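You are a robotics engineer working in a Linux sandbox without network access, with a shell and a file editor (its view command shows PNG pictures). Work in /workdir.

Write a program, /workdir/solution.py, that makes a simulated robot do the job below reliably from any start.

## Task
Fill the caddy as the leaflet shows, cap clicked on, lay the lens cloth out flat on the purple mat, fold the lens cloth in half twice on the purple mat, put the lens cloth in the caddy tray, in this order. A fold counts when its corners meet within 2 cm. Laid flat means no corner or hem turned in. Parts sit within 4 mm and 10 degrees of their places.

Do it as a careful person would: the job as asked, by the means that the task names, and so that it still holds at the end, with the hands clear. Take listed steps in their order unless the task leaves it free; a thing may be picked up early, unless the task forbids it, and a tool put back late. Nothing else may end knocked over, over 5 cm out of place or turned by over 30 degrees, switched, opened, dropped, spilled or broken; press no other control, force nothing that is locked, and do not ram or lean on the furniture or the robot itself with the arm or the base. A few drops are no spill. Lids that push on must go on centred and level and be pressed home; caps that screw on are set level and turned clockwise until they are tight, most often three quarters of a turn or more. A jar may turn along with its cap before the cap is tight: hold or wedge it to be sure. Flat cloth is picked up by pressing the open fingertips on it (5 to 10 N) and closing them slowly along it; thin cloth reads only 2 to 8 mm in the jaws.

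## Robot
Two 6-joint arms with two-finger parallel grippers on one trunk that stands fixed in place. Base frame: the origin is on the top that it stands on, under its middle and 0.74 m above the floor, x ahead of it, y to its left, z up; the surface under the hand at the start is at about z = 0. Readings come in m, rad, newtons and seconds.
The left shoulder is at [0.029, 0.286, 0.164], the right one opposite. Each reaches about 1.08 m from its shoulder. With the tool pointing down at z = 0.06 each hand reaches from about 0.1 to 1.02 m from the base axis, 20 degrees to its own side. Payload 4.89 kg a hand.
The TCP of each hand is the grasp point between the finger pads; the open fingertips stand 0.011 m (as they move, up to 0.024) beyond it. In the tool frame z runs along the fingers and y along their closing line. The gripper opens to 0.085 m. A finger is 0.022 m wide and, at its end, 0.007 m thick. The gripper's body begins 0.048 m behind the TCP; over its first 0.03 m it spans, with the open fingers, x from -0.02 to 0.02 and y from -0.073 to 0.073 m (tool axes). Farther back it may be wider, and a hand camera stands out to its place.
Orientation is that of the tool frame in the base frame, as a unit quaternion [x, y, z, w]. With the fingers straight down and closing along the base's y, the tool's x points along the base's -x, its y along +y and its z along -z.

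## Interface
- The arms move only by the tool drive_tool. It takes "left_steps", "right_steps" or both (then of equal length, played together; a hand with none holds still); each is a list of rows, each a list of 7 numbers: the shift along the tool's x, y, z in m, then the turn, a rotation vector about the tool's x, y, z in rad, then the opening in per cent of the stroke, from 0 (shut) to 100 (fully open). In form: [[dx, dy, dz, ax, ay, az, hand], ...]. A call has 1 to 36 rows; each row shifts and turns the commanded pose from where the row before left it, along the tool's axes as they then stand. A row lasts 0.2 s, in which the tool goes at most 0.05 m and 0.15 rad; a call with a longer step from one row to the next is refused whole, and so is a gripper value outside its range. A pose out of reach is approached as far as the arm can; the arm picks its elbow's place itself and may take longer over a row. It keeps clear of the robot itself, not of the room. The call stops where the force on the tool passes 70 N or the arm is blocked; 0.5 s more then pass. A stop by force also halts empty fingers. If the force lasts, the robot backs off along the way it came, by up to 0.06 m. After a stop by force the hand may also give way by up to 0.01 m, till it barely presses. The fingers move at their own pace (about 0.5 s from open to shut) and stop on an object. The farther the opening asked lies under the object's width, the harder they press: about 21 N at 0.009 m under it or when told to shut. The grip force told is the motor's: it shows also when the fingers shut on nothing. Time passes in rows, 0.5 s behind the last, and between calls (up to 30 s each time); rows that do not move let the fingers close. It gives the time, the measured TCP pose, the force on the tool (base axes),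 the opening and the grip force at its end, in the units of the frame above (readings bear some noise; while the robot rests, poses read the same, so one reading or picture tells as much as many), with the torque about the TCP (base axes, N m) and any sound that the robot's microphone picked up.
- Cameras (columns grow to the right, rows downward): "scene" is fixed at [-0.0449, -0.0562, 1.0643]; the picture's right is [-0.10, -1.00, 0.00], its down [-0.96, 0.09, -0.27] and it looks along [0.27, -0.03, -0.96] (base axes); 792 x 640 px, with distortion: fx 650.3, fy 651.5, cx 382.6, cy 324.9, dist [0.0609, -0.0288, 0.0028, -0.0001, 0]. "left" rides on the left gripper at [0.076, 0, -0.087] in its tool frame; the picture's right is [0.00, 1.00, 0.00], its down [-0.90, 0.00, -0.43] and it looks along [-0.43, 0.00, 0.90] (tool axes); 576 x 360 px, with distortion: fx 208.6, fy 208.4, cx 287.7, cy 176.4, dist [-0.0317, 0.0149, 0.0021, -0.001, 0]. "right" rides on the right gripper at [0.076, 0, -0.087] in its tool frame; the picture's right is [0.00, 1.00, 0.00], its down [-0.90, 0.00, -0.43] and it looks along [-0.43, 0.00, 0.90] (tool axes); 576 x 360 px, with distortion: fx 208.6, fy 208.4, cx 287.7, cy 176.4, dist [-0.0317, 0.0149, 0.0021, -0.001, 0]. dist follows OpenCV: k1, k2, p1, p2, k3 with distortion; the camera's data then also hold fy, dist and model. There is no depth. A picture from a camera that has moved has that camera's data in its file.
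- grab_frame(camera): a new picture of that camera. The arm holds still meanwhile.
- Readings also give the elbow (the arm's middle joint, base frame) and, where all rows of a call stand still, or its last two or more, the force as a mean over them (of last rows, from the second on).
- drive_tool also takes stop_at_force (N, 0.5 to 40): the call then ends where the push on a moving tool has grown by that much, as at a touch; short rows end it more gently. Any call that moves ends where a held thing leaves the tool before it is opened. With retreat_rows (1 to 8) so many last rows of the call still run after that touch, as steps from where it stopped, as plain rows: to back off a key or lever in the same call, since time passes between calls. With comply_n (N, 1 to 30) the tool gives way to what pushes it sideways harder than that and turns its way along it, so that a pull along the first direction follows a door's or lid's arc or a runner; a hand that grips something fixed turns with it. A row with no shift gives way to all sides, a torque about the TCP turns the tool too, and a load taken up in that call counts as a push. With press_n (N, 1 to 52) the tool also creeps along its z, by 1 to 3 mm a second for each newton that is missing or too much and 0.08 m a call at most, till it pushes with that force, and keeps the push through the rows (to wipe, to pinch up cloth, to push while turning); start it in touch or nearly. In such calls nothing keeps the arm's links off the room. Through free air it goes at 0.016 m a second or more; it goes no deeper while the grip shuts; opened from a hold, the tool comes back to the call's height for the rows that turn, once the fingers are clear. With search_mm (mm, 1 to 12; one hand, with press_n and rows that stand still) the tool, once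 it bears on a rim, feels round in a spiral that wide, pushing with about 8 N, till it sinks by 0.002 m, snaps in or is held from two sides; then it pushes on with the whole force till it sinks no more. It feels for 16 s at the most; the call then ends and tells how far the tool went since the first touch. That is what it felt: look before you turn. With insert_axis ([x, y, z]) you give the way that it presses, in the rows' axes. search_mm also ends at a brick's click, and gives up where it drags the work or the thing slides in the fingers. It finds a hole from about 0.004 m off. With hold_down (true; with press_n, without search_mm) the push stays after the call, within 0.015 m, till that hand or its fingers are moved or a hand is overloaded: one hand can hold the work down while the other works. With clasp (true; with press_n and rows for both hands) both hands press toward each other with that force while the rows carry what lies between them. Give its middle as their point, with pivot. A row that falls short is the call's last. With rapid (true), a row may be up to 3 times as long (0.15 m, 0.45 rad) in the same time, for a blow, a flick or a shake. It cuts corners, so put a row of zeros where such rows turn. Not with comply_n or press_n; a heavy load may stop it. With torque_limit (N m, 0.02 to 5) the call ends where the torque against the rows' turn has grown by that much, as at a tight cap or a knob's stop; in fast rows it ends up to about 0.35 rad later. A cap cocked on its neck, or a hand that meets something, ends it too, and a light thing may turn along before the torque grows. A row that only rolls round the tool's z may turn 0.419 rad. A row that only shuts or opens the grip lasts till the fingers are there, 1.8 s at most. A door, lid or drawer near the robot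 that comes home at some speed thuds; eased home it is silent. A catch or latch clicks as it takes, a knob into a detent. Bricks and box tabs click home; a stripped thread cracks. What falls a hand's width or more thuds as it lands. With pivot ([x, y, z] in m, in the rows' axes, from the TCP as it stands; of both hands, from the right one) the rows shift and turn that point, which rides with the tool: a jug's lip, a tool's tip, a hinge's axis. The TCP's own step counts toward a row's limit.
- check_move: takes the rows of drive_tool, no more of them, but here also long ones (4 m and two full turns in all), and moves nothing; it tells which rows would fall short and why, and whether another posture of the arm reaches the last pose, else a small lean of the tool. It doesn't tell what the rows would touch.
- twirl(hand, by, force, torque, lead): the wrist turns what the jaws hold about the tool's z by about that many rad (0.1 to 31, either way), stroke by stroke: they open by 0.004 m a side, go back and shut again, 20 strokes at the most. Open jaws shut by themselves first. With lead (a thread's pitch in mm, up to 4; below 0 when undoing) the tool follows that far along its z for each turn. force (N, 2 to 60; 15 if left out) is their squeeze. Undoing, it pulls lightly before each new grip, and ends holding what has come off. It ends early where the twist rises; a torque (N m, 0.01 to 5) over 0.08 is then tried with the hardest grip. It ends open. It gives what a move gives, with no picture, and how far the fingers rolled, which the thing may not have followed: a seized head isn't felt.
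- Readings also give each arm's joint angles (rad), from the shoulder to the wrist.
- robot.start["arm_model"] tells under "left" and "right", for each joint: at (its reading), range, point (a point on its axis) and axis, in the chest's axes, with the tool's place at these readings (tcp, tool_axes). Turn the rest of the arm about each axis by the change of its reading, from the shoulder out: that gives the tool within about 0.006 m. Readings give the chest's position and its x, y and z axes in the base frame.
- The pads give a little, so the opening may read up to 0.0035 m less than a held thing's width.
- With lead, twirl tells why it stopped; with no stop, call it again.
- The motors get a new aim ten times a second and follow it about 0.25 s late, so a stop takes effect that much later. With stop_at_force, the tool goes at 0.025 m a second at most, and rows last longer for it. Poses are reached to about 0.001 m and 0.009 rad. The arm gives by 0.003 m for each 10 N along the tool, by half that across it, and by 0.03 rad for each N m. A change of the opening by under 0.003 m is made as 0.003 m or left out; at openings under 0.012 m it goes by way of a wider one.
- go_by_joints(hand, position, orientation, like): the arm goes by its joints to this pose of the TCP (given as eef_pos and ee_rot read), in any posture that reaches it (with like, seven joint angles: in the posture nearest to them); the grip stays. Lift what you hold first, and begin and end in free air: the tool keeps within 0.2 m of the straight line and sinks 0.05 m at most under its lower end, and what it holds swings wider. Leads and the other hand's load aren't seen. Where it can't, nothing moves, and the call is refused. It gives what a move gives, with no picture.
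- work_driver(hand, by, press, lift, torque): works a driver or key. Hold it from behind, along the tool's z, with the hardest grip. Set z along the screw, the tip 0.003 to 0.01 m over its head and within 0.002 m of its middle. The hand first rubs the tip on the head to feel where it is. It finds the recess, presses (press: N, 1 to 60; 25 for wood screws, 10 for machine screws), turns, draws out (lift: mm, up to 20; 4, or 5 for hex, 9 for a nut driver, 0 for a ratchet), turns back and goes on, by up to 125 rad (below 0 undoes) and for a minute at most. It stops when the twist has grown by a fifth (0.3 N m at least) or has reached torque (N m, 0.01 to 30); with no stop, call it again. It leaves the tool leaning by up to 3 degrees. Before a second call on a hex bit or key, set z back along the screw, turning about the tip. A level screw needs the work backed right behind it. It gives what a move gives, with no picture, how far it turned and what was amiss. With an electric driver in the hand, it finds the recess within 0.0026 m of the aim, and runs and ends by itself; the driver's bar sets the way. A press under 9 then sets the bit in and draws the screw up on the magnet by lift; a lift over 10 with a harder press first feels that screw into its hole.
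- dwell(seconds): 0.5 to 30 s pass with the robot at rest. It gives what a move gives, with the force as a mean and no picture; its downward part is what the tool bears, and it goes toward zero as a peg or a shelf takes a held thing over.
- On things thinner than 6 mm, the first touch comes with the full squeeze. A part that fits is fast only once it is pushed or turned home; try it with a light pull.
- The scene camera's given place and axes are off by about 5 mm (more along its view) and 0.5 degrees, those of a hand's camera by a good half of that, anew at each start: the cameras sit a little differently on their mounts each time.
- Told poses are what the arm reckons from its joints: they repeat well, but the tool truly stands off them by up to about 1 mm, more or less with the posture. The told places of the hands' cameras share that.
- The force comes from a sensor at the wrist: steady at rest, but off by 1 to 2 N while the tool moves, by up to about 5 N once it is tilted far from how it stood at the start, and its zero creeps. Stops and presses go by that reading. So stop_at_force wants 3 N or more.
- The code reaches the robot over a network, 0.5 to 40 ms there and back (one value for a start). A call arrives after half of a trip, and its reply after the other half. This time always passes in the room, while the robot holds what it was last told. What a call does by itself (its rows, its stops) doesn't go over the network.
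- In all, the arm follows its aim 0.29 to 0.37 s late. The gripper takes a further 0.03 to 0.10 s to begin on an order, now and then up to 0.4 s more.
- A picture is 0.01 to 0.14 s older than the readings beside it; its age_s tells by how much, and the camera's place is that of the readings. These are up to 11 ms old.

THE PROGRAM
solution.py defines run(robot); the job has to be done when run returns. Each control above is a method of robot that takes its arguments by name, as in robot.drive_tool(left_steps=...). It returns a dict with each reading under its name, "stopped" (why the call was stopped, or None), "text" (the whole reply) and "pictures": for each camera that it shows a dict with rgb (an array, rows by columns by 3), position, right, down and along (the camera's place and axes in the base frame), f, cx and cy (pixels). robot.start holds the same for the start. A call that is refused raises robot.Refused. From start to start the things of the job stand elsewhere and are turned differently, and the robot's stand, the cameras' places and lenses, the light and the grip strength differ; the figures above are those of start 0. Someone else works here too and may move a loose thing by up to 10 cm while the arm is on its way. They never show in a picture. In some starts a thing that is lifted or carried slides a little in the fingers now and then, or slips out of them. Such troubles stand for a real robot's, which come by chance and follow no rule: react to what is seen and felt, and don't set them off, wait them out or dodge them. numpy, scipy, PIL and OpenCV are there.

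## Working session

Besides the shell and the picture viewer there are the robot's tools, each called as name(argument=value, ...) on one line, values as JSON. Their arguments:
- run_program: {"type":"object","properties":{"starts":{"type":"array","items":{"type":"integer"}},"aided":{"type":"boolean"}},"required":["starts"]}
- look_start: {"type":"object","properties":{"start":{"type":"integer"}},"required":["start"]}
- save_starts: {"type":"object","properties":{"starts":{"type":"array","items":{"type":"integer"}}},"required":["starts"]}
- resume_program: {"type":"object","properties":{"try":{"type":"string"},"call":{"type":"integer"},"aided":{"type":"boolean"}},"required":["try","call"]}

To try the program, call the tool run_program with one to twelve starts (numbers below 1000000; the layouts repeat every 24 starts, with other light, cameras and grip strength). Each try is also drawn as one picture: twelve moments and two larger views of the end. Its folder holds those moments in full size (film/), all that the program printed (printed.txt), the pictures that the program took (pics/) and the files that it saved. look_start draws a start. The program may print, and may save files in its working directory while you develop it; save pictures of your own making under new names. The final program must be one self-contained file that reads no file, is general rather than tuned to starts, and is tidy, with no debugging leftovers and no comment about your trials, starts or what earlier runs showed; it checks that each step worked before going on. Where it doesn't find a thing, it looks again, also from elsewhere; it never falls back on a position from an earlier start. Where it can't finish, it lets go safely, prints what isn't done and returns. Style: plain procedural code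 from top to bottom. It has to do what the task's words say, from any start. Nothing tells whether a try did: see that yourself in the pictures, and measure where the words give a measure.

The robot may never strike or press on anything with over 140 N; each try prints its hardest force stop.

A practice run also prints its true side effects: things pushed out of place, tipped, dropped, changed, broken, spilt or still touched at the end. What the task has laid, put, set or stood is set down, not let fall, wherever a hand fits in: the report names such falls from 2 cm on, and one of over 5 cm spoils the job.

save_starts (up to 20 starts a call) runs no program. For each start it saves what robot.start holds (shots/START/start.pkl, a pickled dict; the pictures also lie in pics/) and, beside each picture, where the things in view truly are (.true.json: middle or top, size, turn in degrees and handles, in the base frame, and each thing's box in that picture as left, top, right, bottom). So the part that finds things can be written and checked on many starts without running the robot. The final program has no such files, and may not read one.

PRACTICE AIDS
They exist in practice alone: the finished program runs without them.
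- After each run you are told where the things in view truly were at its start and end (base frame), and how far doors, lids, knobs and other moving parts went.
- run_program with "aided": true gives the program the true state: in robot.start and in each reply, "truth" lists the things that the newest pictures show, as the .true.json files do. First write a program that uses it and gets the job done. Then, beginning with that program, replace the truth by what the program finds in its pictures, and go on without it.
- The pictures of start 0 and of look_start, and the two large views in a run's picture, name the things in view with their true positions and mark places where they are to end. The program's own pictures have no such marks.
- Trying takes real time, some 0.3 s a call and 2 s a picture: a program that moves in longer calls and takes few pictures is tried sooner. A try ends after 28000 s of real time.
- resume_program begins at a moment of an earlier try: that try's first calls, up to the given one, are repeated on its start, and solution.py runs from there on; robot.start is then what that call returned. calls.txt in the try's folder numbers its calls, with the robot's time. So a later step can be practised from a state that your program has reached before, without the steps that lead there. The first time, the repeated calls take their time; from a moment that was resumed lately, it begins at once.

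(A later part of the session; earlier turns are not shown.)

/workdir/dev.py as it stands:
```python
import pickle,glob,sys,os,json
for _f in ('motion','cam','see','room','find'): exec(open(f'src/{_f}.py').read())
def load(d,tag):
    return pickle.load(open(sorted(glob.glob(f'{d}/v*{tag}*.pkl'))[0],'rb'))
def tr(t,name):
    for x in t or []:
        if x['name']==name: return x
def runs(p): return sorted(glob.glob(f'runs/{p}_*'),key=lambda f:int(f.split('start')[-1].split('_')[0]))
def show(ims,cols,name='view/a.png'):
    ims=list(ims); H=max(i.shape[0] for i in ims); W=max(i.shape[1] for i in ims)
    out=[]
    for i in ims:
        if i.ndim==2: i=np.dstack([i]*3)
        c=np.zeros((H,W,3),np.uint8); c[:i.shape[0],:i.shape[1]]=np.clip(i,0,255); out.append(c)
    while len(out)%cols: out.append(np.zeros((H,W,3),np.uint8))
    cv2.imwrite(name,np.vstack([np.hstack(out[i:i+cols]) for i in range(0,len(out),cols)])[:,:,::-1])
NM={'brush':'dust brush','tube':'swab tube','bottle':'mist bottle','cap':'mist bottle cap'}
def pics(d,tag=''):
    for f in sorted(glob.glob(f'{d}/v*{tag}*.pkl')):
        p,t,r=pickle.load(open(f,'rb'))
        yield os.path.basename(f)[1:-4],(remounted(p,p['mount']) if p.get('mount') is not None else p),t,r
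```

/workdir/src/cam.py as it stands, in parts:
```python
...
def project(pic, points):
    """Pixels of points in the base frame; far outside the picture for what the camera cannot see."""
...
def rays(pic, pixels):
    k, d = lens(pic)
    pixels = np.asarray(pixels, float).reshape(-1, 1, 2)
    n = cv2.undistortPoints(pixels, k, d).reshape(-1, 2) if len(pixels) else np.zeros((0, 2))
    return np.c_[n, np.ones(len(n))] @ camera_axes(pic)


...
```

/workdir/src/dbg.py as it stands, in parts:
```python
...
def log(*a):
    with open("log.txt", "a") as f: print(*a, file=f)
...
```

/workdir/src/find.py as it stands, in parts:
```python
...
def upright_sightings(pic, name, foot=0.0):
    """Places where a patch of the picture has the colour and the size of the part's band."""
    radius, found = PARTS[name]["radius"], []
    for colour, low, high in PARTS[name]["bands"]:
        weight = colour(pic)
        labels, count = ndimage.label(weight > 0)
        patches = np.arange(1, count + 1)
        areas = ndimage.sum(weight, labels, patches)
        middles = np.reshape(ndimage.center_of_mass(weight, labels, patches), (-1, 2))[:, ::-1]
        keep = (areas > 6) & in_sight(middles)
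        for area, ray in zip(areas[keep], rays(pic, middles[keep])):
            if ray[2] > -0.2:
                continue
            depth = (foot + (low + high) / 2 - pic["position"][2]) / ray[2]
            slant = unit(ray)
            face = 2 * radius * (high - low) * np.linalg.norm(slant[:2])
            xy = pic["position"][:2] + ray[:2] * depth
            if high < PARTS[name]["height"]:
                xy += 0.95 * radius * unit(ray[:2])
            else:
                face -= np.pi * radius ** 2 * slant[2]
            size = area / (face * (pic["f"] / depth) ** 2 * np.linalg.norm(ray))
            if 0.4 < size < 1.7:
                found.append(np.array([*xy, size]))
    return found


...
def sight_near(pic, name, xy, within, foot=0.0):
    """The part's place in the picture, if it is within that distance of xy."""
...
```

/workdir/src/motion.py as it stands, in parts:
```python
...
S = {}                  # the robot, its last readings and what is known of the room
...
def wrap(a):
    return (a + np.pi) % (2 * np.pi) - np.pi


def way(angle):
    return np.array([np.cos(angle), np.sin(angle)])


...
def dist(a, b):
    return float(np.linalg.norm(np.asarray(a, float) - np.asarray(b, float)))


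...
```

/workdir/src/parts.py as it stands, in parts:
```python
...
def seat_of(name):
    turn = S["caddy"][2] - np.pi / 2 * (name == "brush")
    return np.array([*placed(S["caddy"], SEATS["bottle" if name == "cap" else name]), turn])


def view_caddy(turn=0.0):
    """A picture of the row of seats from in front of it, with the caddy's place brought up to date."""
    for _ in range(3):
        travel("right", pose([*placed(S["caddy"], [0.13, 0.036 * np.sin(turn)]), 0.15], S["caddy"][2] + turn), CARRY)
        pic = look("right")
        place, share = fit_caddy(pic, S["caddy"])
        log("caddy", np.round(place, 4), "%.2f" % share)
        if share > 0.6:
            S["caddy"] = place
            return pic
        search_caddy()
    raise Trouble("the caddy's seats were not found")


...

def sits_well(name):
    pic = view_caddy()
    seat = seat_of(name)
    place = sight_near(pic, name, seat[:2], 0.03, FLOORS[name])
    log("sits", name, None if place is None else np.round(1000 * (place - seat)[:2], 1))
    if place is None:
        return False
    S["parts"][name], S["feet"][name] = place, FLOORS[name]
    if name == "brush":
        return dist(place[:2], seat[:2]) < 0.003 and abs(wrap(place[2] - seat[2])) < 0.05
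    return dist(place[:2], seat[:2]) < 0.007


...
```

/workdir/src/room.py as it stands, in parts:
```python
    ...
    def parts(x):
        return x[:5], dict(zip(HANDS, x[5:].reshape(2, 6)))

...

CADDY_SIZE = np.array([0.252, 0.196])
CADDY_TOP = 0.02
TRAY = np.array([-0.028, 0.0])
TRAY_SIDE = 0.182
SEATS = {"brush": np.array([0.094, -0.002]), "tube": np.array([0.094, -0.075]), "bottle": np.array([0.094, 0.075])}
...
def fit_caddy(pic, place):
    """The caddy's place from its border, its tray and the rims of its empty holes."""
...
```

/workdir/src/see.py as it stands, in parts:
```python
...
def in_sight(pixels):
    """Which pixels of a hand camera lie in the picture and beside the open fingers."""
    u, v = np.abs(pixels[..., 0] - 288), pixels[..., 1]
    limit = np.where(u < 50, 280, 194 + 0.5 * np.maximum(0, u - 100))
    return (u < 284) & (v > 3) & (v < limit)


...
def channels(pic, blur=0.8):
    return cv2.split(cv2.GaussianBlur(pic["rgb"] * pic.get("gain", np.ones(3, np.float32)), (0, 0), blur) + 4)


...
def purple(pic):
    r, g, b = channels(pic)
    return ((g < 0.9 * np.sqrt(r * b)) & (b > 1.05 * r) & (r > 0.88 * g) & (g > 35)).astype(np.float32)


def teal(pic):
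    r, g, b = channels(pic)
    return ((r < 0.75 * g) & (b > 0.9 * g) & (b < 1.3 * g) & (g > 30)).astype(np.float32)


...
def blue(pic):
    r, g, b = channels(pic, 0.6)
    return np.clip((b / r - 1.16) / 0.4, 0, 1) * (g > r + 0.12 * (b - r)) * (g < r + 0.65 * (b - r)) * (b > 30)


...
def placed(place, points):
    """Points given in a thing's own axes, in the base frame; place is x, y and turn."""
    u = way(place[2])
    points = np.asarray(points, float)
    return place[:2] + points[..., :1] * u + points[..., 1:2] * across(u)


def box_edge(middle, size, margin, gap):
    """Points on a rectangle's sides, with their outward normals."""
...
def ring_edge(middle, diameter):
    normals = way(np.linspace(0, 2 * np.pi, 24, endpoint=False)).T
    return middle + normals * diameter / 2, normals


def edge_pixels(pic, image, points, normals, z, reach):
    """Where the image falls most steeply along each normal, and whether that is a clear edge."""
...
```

```bash
cd /workdir && cat /tmp/t13.py; python3 /tmp/t13.py 033 2>&1 | tail -20; cat /tmp/t12.py; cat seq.py | head -30; cat plan.py
```

```text
exec(open('dev.py').read())
for f in ('parts','cloth','fold'): exec(open(f'src/{f}.py').read())
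ims=[]
for d in runs(sys.argv[1]):
    S['mat']=pickle.load(open(sorted(glob.glob(d+'/state_*.pkl'))[-1],'rb'))['mat']
    P=list(pics(d,''))
    k=[i for i,x in enumerate(P) if 'sideY' in x[0]]
    if not k: continue
    n,p,t,r=P[k[0]-4]
    line=cloth_outline(p); c=corners_of(line)
    middle, inward = (c[1] + c[2]) / 2, across(unit(c[2] - c[1]))
    hem, crease = crossing(line, middle, middle + inward)
    out=[]
    for dep in (0.025,0.05,0.08,0.11):
        a=crease-dep*inward; e=crossing(line,a,a+across(inward)); out.append('%.1f (%.0f)'%(1000*((e[0]+e[1])/2-a)[1],1000*dist(*e)))
    print(d,n,'mid offsets',out, 'ends',np.round(1000*((c[0]+c[3])/2-crease),1))
    g=plan_grid(line.mean(0),(0.1,0.17),0.0006); im=from_above(p,p['rgb'],g,0.004).copy()
    for q in (hem,crease,*np.array(tr(t,'lens cloth')['own_corners'])[:,:2]):
        ij=((q-g[0,0])/0.0006).astype(int); cv2.circle(im,(int(ij[1]),int(ij[0])),3,(255,0,0),-1)
    ims.append(im)
show(ims,3)
runs/033_start0 029_right_view_edge mid offsets ['-1.0 (275)', '-2.3 (276)', '1.8 (269)', '-7.5 (284)'] ends [ 3.  -2.7]
runs/033_start3 018_right_view_edge mid offsets ['-1.3 (277)', '0.6 (271)', '2.2 (273)', '2.7 (275)'] ends [-4.4 -0.4]
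runs/033_start7 026_right_view_edge mid offsets ['-7.7 (267)', '-7.0 (265)', '-6.2 (274)', '-6.3 (281)'] ends [ 3.5 -3.9]
runs/033_start15 022_right_view_edge mid offsets ['-4.8 (264)', '3.1 (280)', '-0.0 (275)', '-1.4 (277)'] ends [10.7  3.1]
runs/033_start22 025_right_view_edge mid offsets ['-5.2 (276)', '-1.7 (268)', '-4.6 (273)', '-5.5 (281)'] ends [-4.1 -3.5]
exec(open('dev.py').read())
ims=[]
for d in runs(sys.argv[1]):
    P=list(pics(d,''))
    k=[i for i,x in enumerate(P) if 'sideY' in x[0]]
    if not k: continue
    k=k[0]
    for n,p,t,r in [P[k-3],P[k-2],P[k],P[k+1]]:
        im=cv2.resize(p['rgb'][60:290,128:448],(480,345),interpolation=cv2.INTER_CUBIC); cv2.putText(im,d.split('start')[-1]+':'+n,(3,14),0,0.45,(255,0,0),1); ims.append(im)
show(ims,4)
# seq.py RUN: list the views with the action before each
exec(open('dev.py').read())
import re
def views(d):
    out=[]; last='out'
    for l in open(d+'/log.txt'):
        if l.startswith('[taut]'): last='spread'
        elif l.startswith('[drawn]'): last='drawn'
        elif l.startswith('[hang]'): last='fold'
        elif l.startswith('[pinch]'): last='miss'
        elif l.startswith('[view]'): out.append((last,int(re.search(r'#(\d+)',l)[1]))); last='?'
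    return [(a,k,n,p,t) for (a,k),(n,p,t,r) in zip(out,pics(d,'view_cloth'))]
def plan_of(d,p,t,size=300,half=0.17,label=''):
    c=tr(t,'lens cloth'); m=np.mean(c['own_corners'],0)[:2]; cell=2*half/size
    g=plan_grid(m,(half,half),cell)[:size,:size]
    im=from_above(p,p['rgb'],g,0.004).astype(float); 
    y=yellow(p)>0.5; im=np.clip(im*205/np.median(p['rgb'][...,0][y]),0,255); im=np.clip((im-90)*1.6+40,0,255).astype(np.uint8)
    for k in c['own_corners']:
        ij=((np.array(k[:2])-g[0,0])/cell).astype(int); cv2.circle(im,(int(ij[1]),int(ij[0])),2,(255,0,0),-1)
        cv2.putText(im,'%.0f'%(1000*k[2]),(int(ij[1])+4,int(ij[0])),0,0.4,(255,0,0),1)
    cv2.putText(im,label+' %.2f'%c['lies_open'],(size//5,size//2),0,0.5,(255,0,0),1)
    return im
if __name__=='__main__' and len(sys.argv)>1:
    ims=[]
    for d in runs(sys.argv[1]):
        for a,k,n,p,t in views(d):
            if a in sys.argv[2].split(',') and tr(t,'lens cloth')['lies_open']>float(sys.argv[3]):
                ims.append(plan_of(d,p,t,int(sys.argv[5]) if len(sys.argv)>5 else 280,label='%s:%s #%d'%(d.split('start')[-1],n[:3],k)))
    print(len(ims)); show(ims,int(sys.argv[4]))
# plan.py RUNPREFIX tag cols [size]: plan views of the cloth with true corners
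exec(open('dev.py').read())
ims=[]; size=int(sys.argv[4]) if len(sys.argv)>4 else 380; cols=int(sys.argv[3])
for d in (runs(sys.argv[1]) if '/' not in sys.argv[1] else sys.argv[1].split(',')):
    fs=sorted(glob.glob(d+'/state_*.pkl')); mat=pickle.load(open(fs[-1],'rb'))['mat']
    row=[]
    for n,p,t,r in pics(d,''):
        if not any(k in n for k in sys.argv[2].split(',')): continue
        c=tr(t,'lens cloth'); cell=0.42/size
        m=mat[:2].copy()
        if 'tray' in n: m+=[-0.05,-0.29]
        g=plan_grid(m,(0.21,0.21),cell)[:size,:size]
        im=from_above(p,p['rgb'],g,0.004).copy()
        if c:
            for k in c['own_corners']:
                ij=((np.array(k[:2])-g[0,0])/cell).astype(int); cv2.circle(im,(int(ij[1]),int(ij[0])),2,(255,0,0),-1)
        cv2.putText(im,d.split('start')[-1]+':'+n[:3]+(' %.2f'%c['lies_open'] if c else ''),(3,14),0,0.5,(255,0,0),1)
        row.append(im)
    if len(sys.argv)>5: row=eval('row['+sys.argv[5]+']')
    while len(row)%cols and '/' not in sys.argv[1]: row.append(np.zeros((size,size,3),np.uint8))
    ims+=row
show(ims,cols)
```

```bash
cd /workdir && ls runs | tr '\n' ' ' | tail -c 1500; echo; ls runs/*_start19* -d; ls runs/*_start21* -d; df -h /workdir | tail -1
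```

```text
003_start25 004_start0 005_start0 006_start0 006_start5 006_start8 007_start0 007_start10 007_start12 007_start13 007_start8 008_start0 008_start12 008_start13 009_start0 010_start0 011_start0 012_start12 012_start17 012_start18 012_start19 012_start20 012_start4 012_start7 012_start9 013_start0 013_start13 013_start2 013_start22 013_start4 013_start9 014_start1 014_start14 014_start15 014_start16 014_start2 014_start28 015_start12 015_start19 015_start21 015_start23 015_start3 015_start7 016_start3 017_start3 018_start3 019_start3 020_start3 021_start0 021_start13 021_start15 021_start18 021_start21 021_start22 021_start23 021_start4 021_start5 021_start8 022_start3 023_start3 024_start3 025_start13 026_start13 027_start13 028_start13 029_start13 030_start13 031_start13 032_start13 033_start0 033_start13 033_start15 033_start21 033_start22 033_start23 033_start3 033_start4 033_start7 033_start8 034_start13 035_start0 035_start13 035_start15 035_start21 035_start22 035_start23 035_start3 035_start4 035_start7 035_start8 036_start13 036_start15 036_start16 036_start18 036_start22 036_start23 036_start3 036_start4 036_start5 036_start8 
runs/012_start19
runs/015_start19
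runs/015_start21
runs/021_start21
runs/033_start21
runs/035_start21
/dev/vda        252G  4.2G   78G   6% /
```

```bash
cd /workdir && grep -v "^\[" runs/015_start19/log.txt | head -40; echo ----; grep "caddy\|sits" runs/015_start21/log.txt; cat > /tmp/u1.py <<'E'
exec(open('dev.py').read())
ims=[]
for d in ('runs/015_start19','runs/015_start21'):
    P=list(pics(d,'view_caddy'))+list(pics(d,'sits_well'))+list(pics(d,'put_in'))
    P=sorted(P,key=lambda x:x[0]); print([p[0] for p in P])
    for n,p,t,r in P[3:7]:
        im=p['rgb'].copy(); cv2.putText(im,d[-2:]+':'+n,(3,14),0,0.5,(255,0,0),1); ims.append(im)
show(ims,2)
E
python3 /tmp/u1.py
```

```text
part brush survey err [ 0.4 -0.2] close err along 0.2 across 0.5 yaw -0.5
clearance 0.015 cloth 0.00
part brush survey err [ 1.2 -0.5] close err along 1.1 across -0.7 yaw -0.5
caddy [ 0.3013 -0.3306 -0.0025] 0.91
slide [0.01002213 0.         0.        ]
caddy [ 0.3023 -0.3194 -0.0095] 0.70
sits brush [  0.7 -13.5]
part brush survey err [0.1 1.2] close err along -1.4 across -1.1 yaw 359.5
clearance 0.015 cloth 0.00
part brush survey err [-1.1  0.4] close err along -0.4 across -1.2 yaw 359.5
caddy [ 0.3035 -0.3191 -0.007 ] 0.94
slide [0.01056892 0.         6.28318531]
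caddy [ 0.3024 -0.3192 -0.0075] 0.77
sits brush [-1.2  0.3]
part tube survey err [0.5 0.1] close err along -0.2 across 1.2 
clearance 0.015 cloth 0.00
part tube survey err [-0.2 -0.6] close err along -0.8 across 0.0 
caddy [ 0.3022 -0.3191 -0.0063] 0.80
slide [-0.0002378  0.002     -0.       ]
caddy [ 0.301  -0.3189 -0.0133] 0.65
sits tube [0.6 1.8]
part bottle survey err [-1.5 -2.2] close err along -1.0 across 0.7 
clearance 0.015 cloth 0.00
part bottle survey err [-0.2 -1.2] close err along -0.5 across 0.2 
caddy [ 0.3013 -0.3188 -0.0132] 0.71
slide [ 0.00044141  0.         -0.        ]
caddy [ 0.3008 -0.3207 -0.0004] 0.66
sits bottle None
part bottle [0.54776948 0.22475363 0.        ] None
part bottle survey err [-0.4  1.8] close err along 1.4 across 1.2 
clearance 0.015 cloth 0.00
part bottle survey err [1.4 0.2] close err along -4.4 across 2.1 
caddy [ 0.2996 -0.3204 -0.0081] 0.70
slide [-0.00587339  0.         -0.        ]
  #126 t=211 STOP stopped in row 3 (right hand): it sank and bears again, or is held from two sides; the commanded pose is now the measured one []
caddy [ 0.3011 -0.32    0.001 ] 0.63
sits bottle None
part bottle survey err [-0.6  1.2] close err along 0.8 across 1.1 
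clearance 0.015 cloth 0.00
part bottle survey err [ 1.9 -0.9] close err along 1.8 across -0.9 
----
caddy [ 0.3505 -0.2809 -0.004 ] 0.82
caddy [ 0.3497 -0.2801 -0.0067] 0.62
sits brush [-0.2  1.4]
caddy [ 0.3498 -0.2798 -0.0073] 0.66
caddy [ 0.3497 -0.2801 -0.0134] 0.64
sits tube [-0.   2.5]
caddy [ 0.3495 -0.2801 -0.0162] 0.70
caddy [ 3.494e-01 -2.801e-01  1.000e-04] 0.59
caddy [ 0.3503 -0.2801 -0.0072] 0.44
caddy [ 0.35   -0.2801 -0.0072] 0.45
['010_right_view_caddy', '011_right_view_caddy', '013_right_view_caddy', '014_right_view_caddy', '017_right_view_caddy', '018_right_view_caddy', '021_right_view_caddy', '022_right_view_caddy', '036_right_view_caddy', '037_right_view_caddy', '040_right_view_caddy', '041_right_view_caddy', '044_right_view_caddy', '045_right_view_caddy', '048_right_view_caddy', '049_right_view_caddy']
['010_right_view_caddy', '011_right_view_caddy', '014_right_view_caddy', '015_right_view_caddy', '018_right_view_caddy', '019_right_view_caddy', '021_right_view_caddy', '023_right_view_caddy']
```

View /workdir/view/a.png

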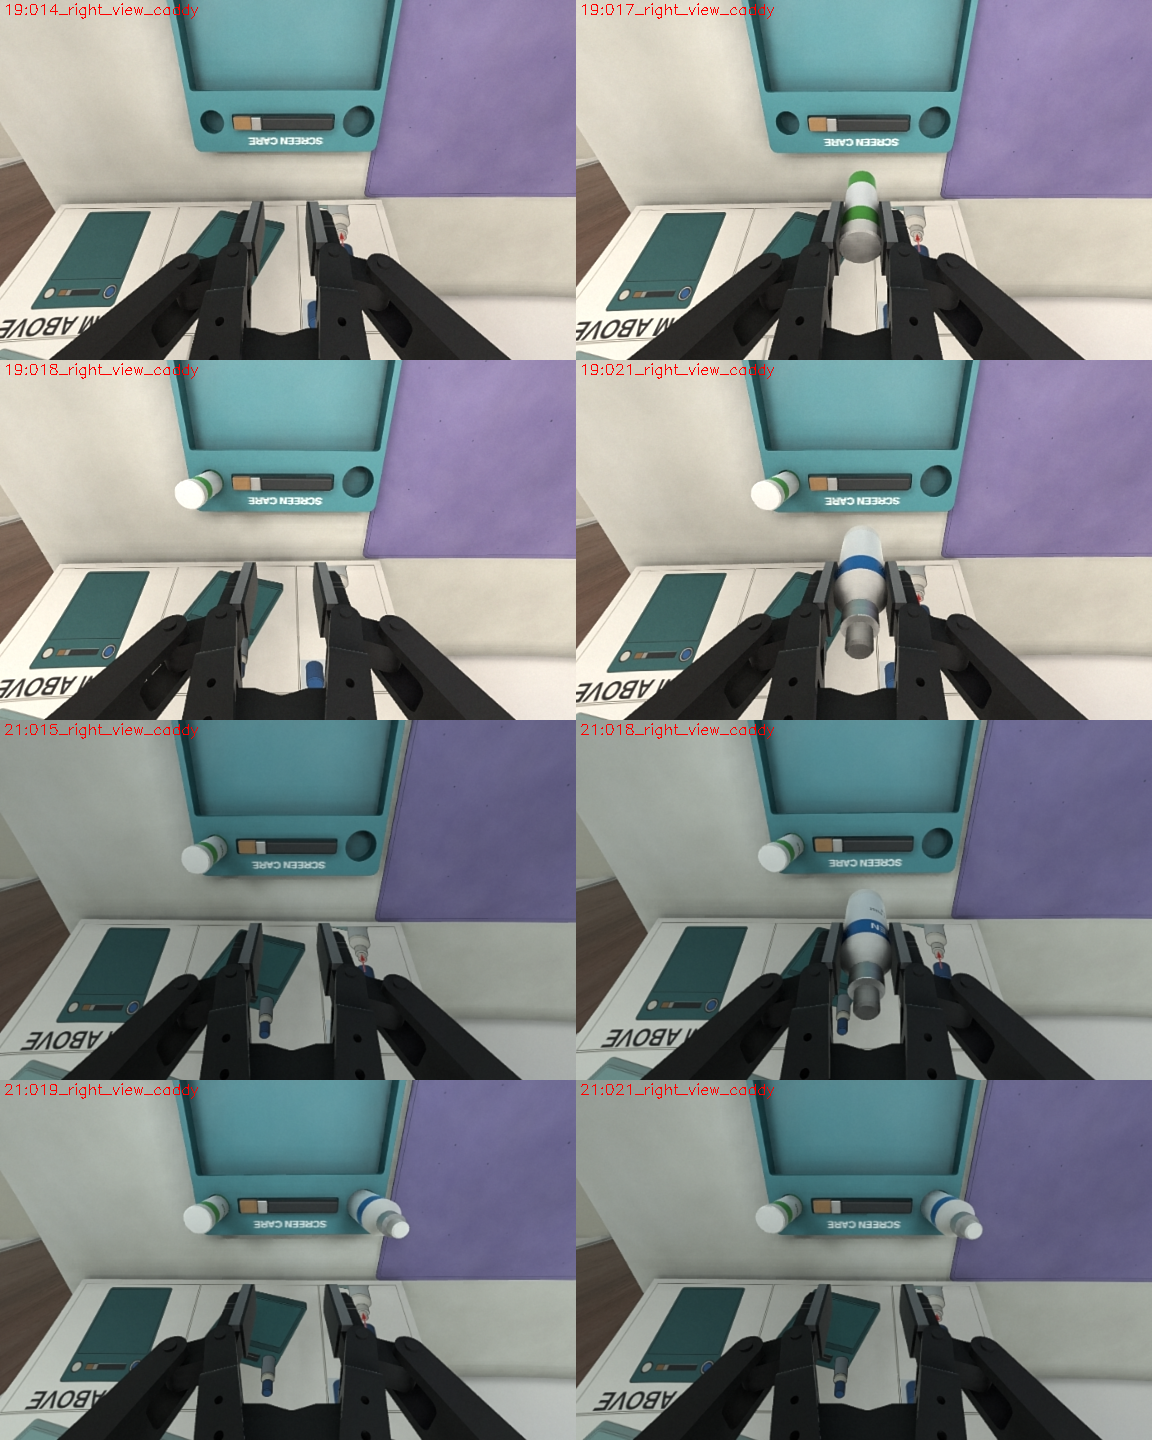

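```bash
cd /workdir && cat > /tmp/u2.py <<'E'
exec(open('dev.py').read())
exec(open('src/parts.py').read())
ims=[]
def edges_of(pic,done):
    r, g, b = channels(pic, 0.6)
    border = [(g - r, *box_edge(np.zeros(2), CADDY_SIZE, 0.015, 0.008), 0.0, CADDY_TOP)]
    rims = {"tube": ring_edge(SEATS["tube"], 0.0232), "bottle": ring_edge(SEATS["bottle"], 0.0314),
            "brush": box_edge(SEATS["brush"], np.array([0.016, 0.104]), 0.004, 0.004),
            "tray": box_edge(TRAY, np.full(2, TRAY_SIDE), 0.008, 0.006)}
    return border+[(-np.log(g), *rim, CADDY_TOP, CADDY_TOP) for name, rim in rims.items() if name not in done]
for d,k,done in (('runs/015_start19','022',['brush','tube','bottle']),('runs/015_start21','021',['brush','tube','bottle']),('runs/015_start21','010',[]),('runs/015_start19','017',['brush'])):
    n,p,t,r=[x for x in pics(d,'view_caddy') if x[0].startswith(k)][0]
    c=tr(t,'caddy') or [x for x in t if 'caddy' in x['name']][0]
    place=np.array([*c['centre'][:2],np.radians(c['yaw'])]); place[2]=wrap(4*place[2])/4
    print(d,k,place)
    im=cv2.resize(p['rgb'][0:180,140:440],None,fx=3,fy=3,interpolation=cv2.INTER_CUBIC)
    for image,points,normals,fz,az in edges_of(p,done):
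        outward=placed(place*[0,0,1],normals)
        z=np.where(((p["position"][:2] - placed(place, points)) * outward).sum(1) > 0, fz, az)
        px,ok=edge_pixels(p,image,placed(place,points),outward,z,0.0025)
        m=project(p,np.c_[placed(place,points),z])
        for a,b,o in zip(m,px,ok):
            cv2.circle(im,(int((a[0]-140)*3+1),int(a[1]*3+1)),1,(255,0,0),-1)
            if o: cv2.circle(im,(int((b[0]-140)*3+1),int(b[1]*3+1)),1,(255,255,0),-1)
    ims.append(im)
    if 'bottle' in done: print(upright_sightings(p,'bottle',0.004), seat_of.__name__, placed(place,SEATS['bottle']))
show(ims,2)
E
python3 /tmp/u2.py
```

```text
Traceback (most recent call last):
  File "/tmp/u2.py", line 14, in <module>
    place=np.array([*c['centre'][:2],np.radians(c['yaw'])]); place[2]=wrap(4*place[2])/4
                     ~^^^^^^^^^^
KeyError: 'centre'
```

View /workdir/view/a.png

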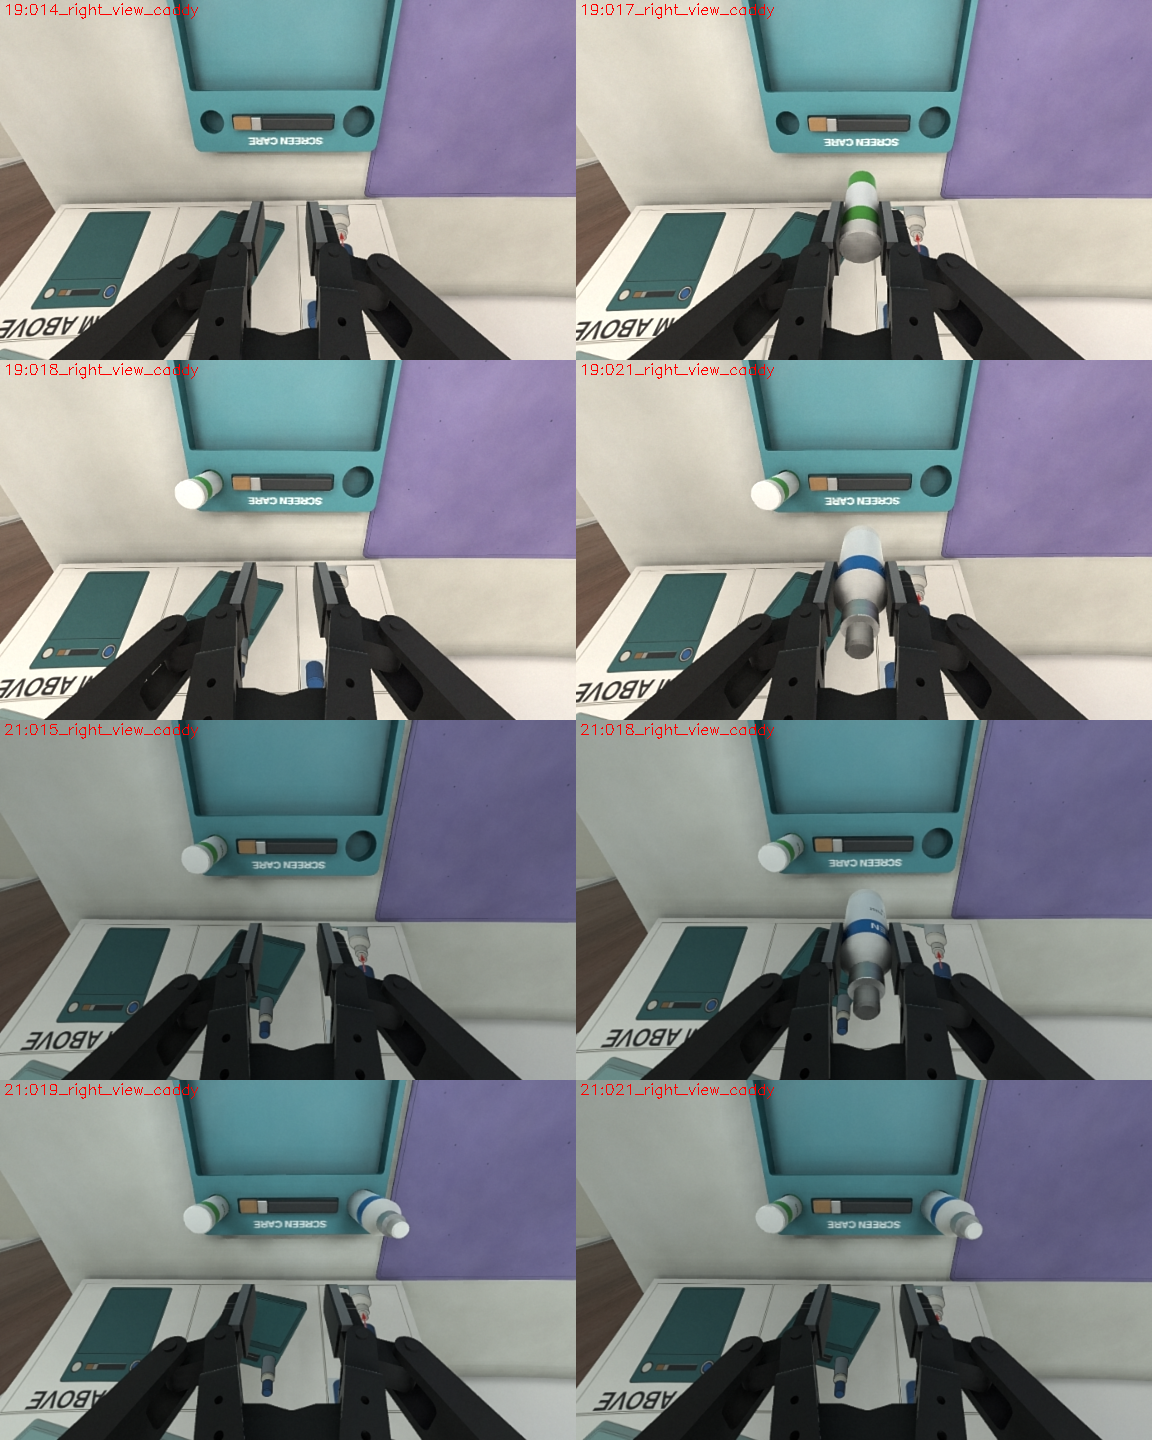

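```bash
cd /workdir && python3 - <<'E'
exec(open('dev.py').read())
n,p,t,r=list(pics('runs/015_start19','view_caddy'))[7]
for x in t: print({k:v for k,v in x.items() if k not in('box',)})
E
```

```text
{'name': 'dust brush', 'centre': [0.394, -0.322, 0.022], 'size': [0.1, 0.013, 0.013], 'yaw': -91.0, 'tilt': 0, 'foot_top_z': [0.015, 0.028]}
{'name': 'swab tube', 'centre': [0.394, -0.396, 0.04], 'size': [0.023, 0.023, 0.072], 'yaw': 85.0, 'tilt': 0, 'foot_top_z': [0.004, 0.076]}
{'name': 'mist bottle', 'centre': [0.393, -0.246, 0.054], 'size': [0.03, 0.03, 0.099], 'yaw': 49.0, 'tilt': 0, 'foot_top_z': [0.004, 0.103]}
{'name': 'mist bottle cap', 'centre': [0.267, 0.285, 0.013], 'size': [0.023, 0.023, 0.025], 'yaw': -67.0, 'tilt': 0, 'foot_top_z': [0.0, 0.025]}
{'name': 'lens cloth', 'centre': [-0.029, 0.253, 0.019], 'corners': [[-0.116, 0.303, -0.001], [-0.083, 0.165, 0.001], [0.06, 0.197, 0.001], [0.061, 0.273, 0.013]], 'top_z': 0.055, 'own_corners': [[0.06, 0.197, 0.001], [0.061, 0.273, 0.013], [-0.104, 0.279, -0.012], [-0.083, 0.165, 0.001]], 'lies_open': 0.26}
{'name': 'purple mat', 'top': [0.33, -0.04, 0.002], 'size': [0.36, 0.336], 'yaw': -90.0}
{'name': 'caddy tray', 'top': [0.272, -0.322, 0.004], 'size': [0.182, 0.182], 'yaw': -90.0}
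{'name': 'cleaning caddy', 'centre': [0.3, -0.322, 0.01], 'size': [0.196, 0.252, 0.02], 'yaw': -90.0, 'tilt': 0, 'foot_top_z': [0.0, 0.02]}
{'name': 'leaflet', 'centre': [0.597, -0.407, 0.133], 'size': [0.42, 0.193, 0.265], 'yaw': -89.0, 'tilt': 0, 'foot_top_z': [0.0, 0.265]}
```

```bash
cd /workdir && sed -i "s/c=tr(t,'caddy') or .*/c=tr(t,'cleaning caddy')/" /tmp/u2.py && python3 /tmp/u2.py
```

```text
runs/015_start19 022 [ 0.3   -0.322  0.   ]
[] seat_of [ 0.394 -0.247]
runs/015_start21 021 [ 0.35  -0.282  0.   ]
[array([ 0.44379458, -0.20619518,  1.2802677 ])] seat_of [ 0.444 -0.207]
runs/015_start21 010 [ 0.35  -0.282  0.   ]
runs/015_start19 017 [ 0.302 -0.32   0.   ]
```

View /workdir/view/a.png

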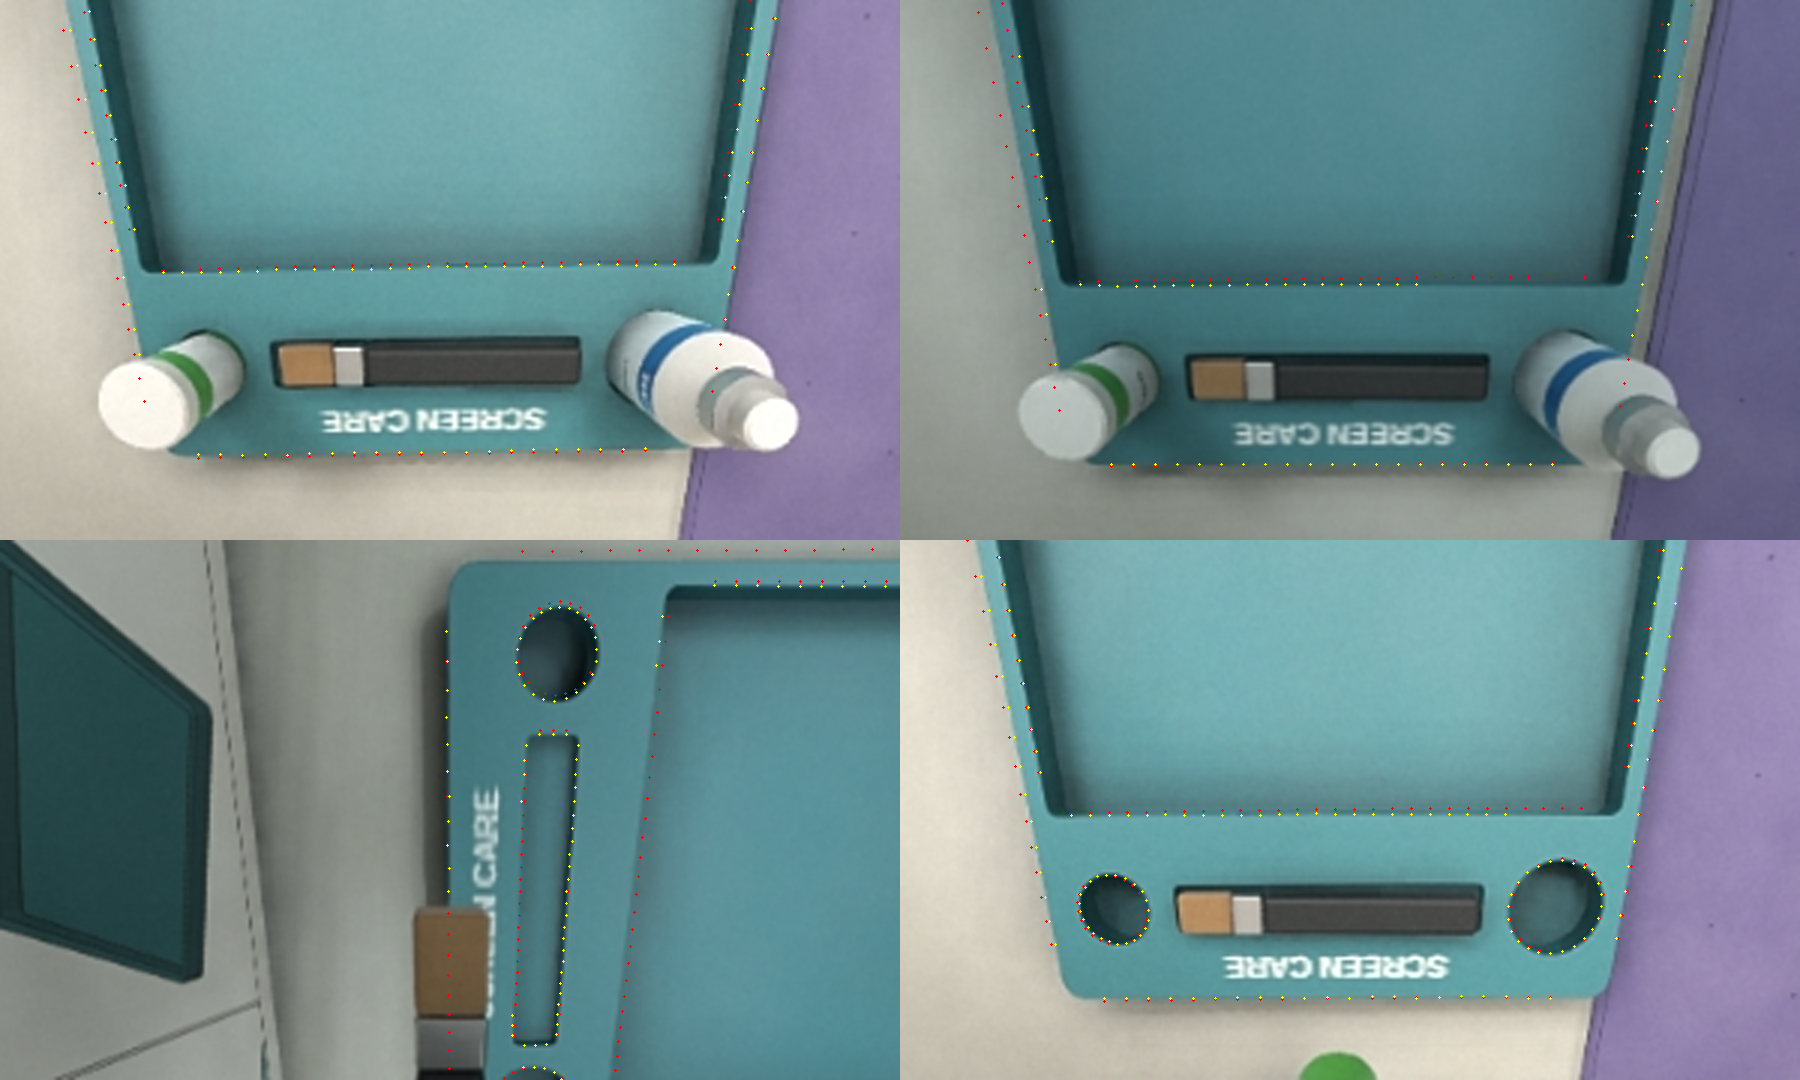

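```bash
cd /workdir && cat > /tmp/u3.py <<'E'
exec(open('dev.py').read())
exec(open('src/parts.py').read())
from collections import defaultdict
st=defaultdict(list)
for d in runs('013')+runs('014')+runs('015'):
  for n,p,t,r in pics(d,'view_caddy'):
    c=tr(t,'cleaning caddy')
    if c is None: continue
    place=np.array([*c['centre'][:2],np.radians(c['yaw'])]); place[2]=wrap(4*place[2])/4
    R,g,b=channels(p,0.6)
    E={'border':(g-R,*box_edge(np.zeros(2), CADDY_SIZE, 0.015, 0.008),0.0,CADDY_TOP),'tray':(-np.log(g),*box_edge(TRAY, np.full(2, TRAY_SIDE), 0.008, 0.006),CADDY_TOP,CADDY_TOP)}
    for nm,full,rim in (('tube','swab tube',ring_edge(SEATS["tube"], 0.0232)),('bottle','mist bottle',ring_edge(SEATS["bottle"], 0.0314)),('brush','dust brush',box_edge(SEATS["brush"], np.array([0.016, 0.104]), 0.004, 0.004))):
        x=tr(t,full)
        if x and (dist(x['centre'][:2],placed(place,SEATS[nm]))>0.01 or x['centre'][2]>0.08): E[nm]=(-np.log(g),*rim,CADDY_TOP,CADDY_TOP)
    for k,(image,points,normals,fz,az) in E.items():
        outward=placed(place*[0,0,1],normals)
        z=np.where(((p["position"][:2] - placed(place, points)) * outward).sum(1) > 0, fz, az)
        px,ok=edge_pixels(p,image,placed(place,points),outward,z,0.005)
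        rr=rays(p,px); hit=p['position'][:2]+rr[:,:2]*((z-p['position'][2])/rr[:,2])[:,None]
        m=((hit-placed(place,points))*outward).sum(1)
        for s,u in (('+x',[1,0]),('-x',[-1,0]),('+y',[0,1]),('-y',[0,-1])):
            sel=ok&(normals@u>0.8)
            if sel.sum()>2: st[k,s].append(1000*np.median(m[sel]))
for k in sorted(st): print(k,len(st[k]),np.round(np.percentile(st[k],[10,50,90]),1))
n,p,t,r=[x for x in pics('runs/015_start19','view_caddy') if x[0].startswith('022')][0]
w=blue(p); l,c=ndimage.label(w>0)
for i in range(1,c+1):
    a=w[l==i].sum()
    if a>3: print(a,ndimage.center_of_mass(w*(l==i)))
show([cv2.resize(p['rgb'][90:160,330:420],None,fx=6,fy=6),cv2.resize(255*w[90:160,330:420],None,fx=6,fy=6)],2)
E
python3 /tmp/u3.py
```

```text
('border', '+x') 96 [-1.1 -0.3  0.3]
('border', '+y') 88 [-1.8 -0.3  0.7]
('border', '-x') 12 [-2.7 -1.   0.3]
('border', '-y') 93 [-2.4 -0.7  0.7]
('bottle', '+x') 61 [-0.9 -0.1  0.7]
('bottle', '+y') 61 [-1.2 -0.3  0.8]
('bottle', '-x') 61 [-1.  -0.3  0.7]
('bottle', '-y') 61 [-0.7  0.   1.1]
('brush', '+x') 10 [-0.5  0.6  0.9]
('brush', '+y') 13 [-1.   0.1  0.4]
('brush', '-x') 13 [-0.9 -0.1  0.6]
('brush', '-y') 12 [-0.9 -0.1  1. ]
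('tray', '+x') 94 [0.2 1.1 1.7]
('tray', '+y') 94 [-0.6  0.7  1.6]
('tray', '-x') 12 [-1.6 -0.   1.4]
('tray', '-y') 96 [-1.2  0.3  1.8]
('tube', '+x') 33 [-0.9 -0.1  0.7]
('tube', '+y') 33 [-0.9  0.3  1.2]
('tube', '-x') 33 [-1.  -0.1  0.9]
('tube', '-y') 33 [-1.1 -0.6  0.9]
508.52533 (np.float64(90.82810572574168), np.float64(372.5969597204695))
3.0347314 (np.float64(139.52796056624354), np.float64(290.50348037453017))
4.3839574 (np.float64(139.74441588511854), np.float64(300.6026290744059))
16.25212 (np.float64(286.1256955010104), np.float64(242.95445459890402))
70.68797 (np.float64(293.80582542990237), np.float64(110.5210872051903))
454.45258 (np.float64(315.90865630974673), np.float64(316.81651678441335))
139.5063 (np.float64(311.83567251011846), np.float64(241.17942085023597))
```

View /workdir/view/a.png

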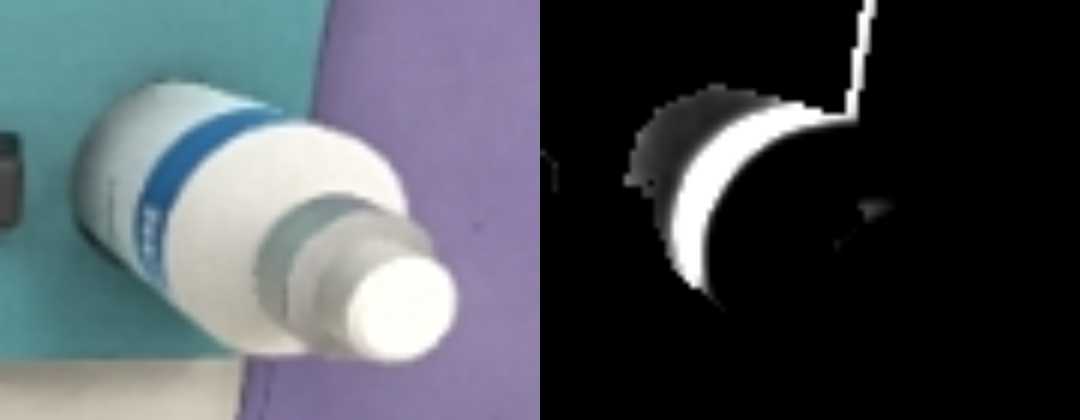

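```bash
cd /workdir && cat > /tmp/u4.py <<'E'
exec(open('dev.py').read())
exec(open('src/parts.py').read())
from collections import defaultdict
st=defaultdict(list); fits=[]; bad=[]
rng=np.random.default_rng(0)
for d in runs('013')+runs('014')+runs('015'):
  for n,p,t,r in pics(d,''):
    if 'scene' in n or not t: continue
    kind=n.split('_',2)[2]
    for nm in ('tube','bottle','cap'):
        x=tr(t,NM[nm])
        if x is None or x['tilt']>5 or (nm=='bottle' and 0): continue
        foot=x['foot_top_z'][0]
        px=project(p,np.array(x['centre']))
        if not in_sight(px) : continue
        s=sight_near(p,nm,np.array(x['centre'][:2]),0.02,foot)
        st[kind,nm].append(np.nan if s is None else 1000*dist(s[:2],x['centre'][:2]))
    if kind=='view_caddy':
        c=tr(t,'cleaning caddy'); place=np.array([*c['centre'][:2],np.radians(c['yaw'])]); place[2]=wrap(4*place[2])/4
        S['done']=[k for k in ('brush','tube','bottle') if (x:=tr(t,NM[k])) and dist(x['centre'][:2],placed(place,SEATS[k]))<0.01 and x['centre'][2]<0.08]
        f,sh=fit_caddy(p,place+rng.normal(0,1,3)*[.003,.003,.02]); fits.append((sh,1000*dist(placed(f,SEATS['brush']),placed(place,SEATS['brush'])),np.degrees(abs(f[2]-place[2]))))
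        f,sh=fit_caddy(p,place+[*(0.03*way(rng.uniform(0,7))),0.05]); 
        if dist(f[:2],place[:2])>0.005: bad.append(sh)
for k in sorted(st):
    v=np.array(st[k]); print(k,len(v),'miss',int(np.isnan(v).sum()),np.round(np.nanpercentile(v,[50,90,100]),1) if (~np.isnan(v)).any() else '')
print(np.round(np.percentile(fits,[0,10,50,90,100],axis=0).T,2)); print('bad',len(bad),np.round(np.percentile(bad,[50,75,90,100]),2))
E
python3 /tmp/u4.py > /tmp/before.txt; python3 - <<'E'
import re
s=open('/workdir/src/see.py').read()
s=s.replace('''    r, g, b = channels(pic, 0.6)
    return np.clip((b / r - 1.16) / 0.4, 0, 1) * (g > r + 0.12 * (b - r)) * (g < r + 0.65 * (b - r)) * (b > 30)
''','''    """Blue, but for the blend that shows where the caddy meets the mat."""
    r, g, b = channels(pic, 0.6)
    blend = ndimage.maximum_filter(purple(pic), 5) * ndimage.maximum_filter(teal(pic), 5) * (b < 2 * r)
    return np.clip((b / r - 1.16) / 0.4, 0, 1) * (g > r + 0.12 * (b - r)) * (g < r + 0.65 * (b - r)) * (b > 30) * (1 - blend)
''')
open('/workdir/src/see.py','w').write(s)
s=open('/workdir/src/find.py').read()
s=s.replace('''        patches = np.arange(1, count + 1)
''','''        patches = np.arange(1, count + 1)
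        weight *= weight > 0.35 * np.append(0, ndimage.maximum(weight, labels, patches))[labels]
''')
open('/workdir/src/find.py','w').write(s)
s=open('/workdir/src/room.py').read()
s=s.replace('CADDY_SIZE = np.array([0.252, 0.196])','CADDY_SIZE = np.array([0.251, 0.195])').replace('TRAY = np.array([-0.028, 0.0])','TRAY = np.array([-0.0275, 0.0])').replace('TRAY_SIDE = 0.182','TRAY_SIDE = 0.183')
open('/workdir/src/room.py','w').write(s)
E
python3 /tmp/u4.py > /tmp/after.txt; paste /tmp/before.txt /tmp/after.txt | column -t -s$'\t'
```

```text
bash: column: command not found
```

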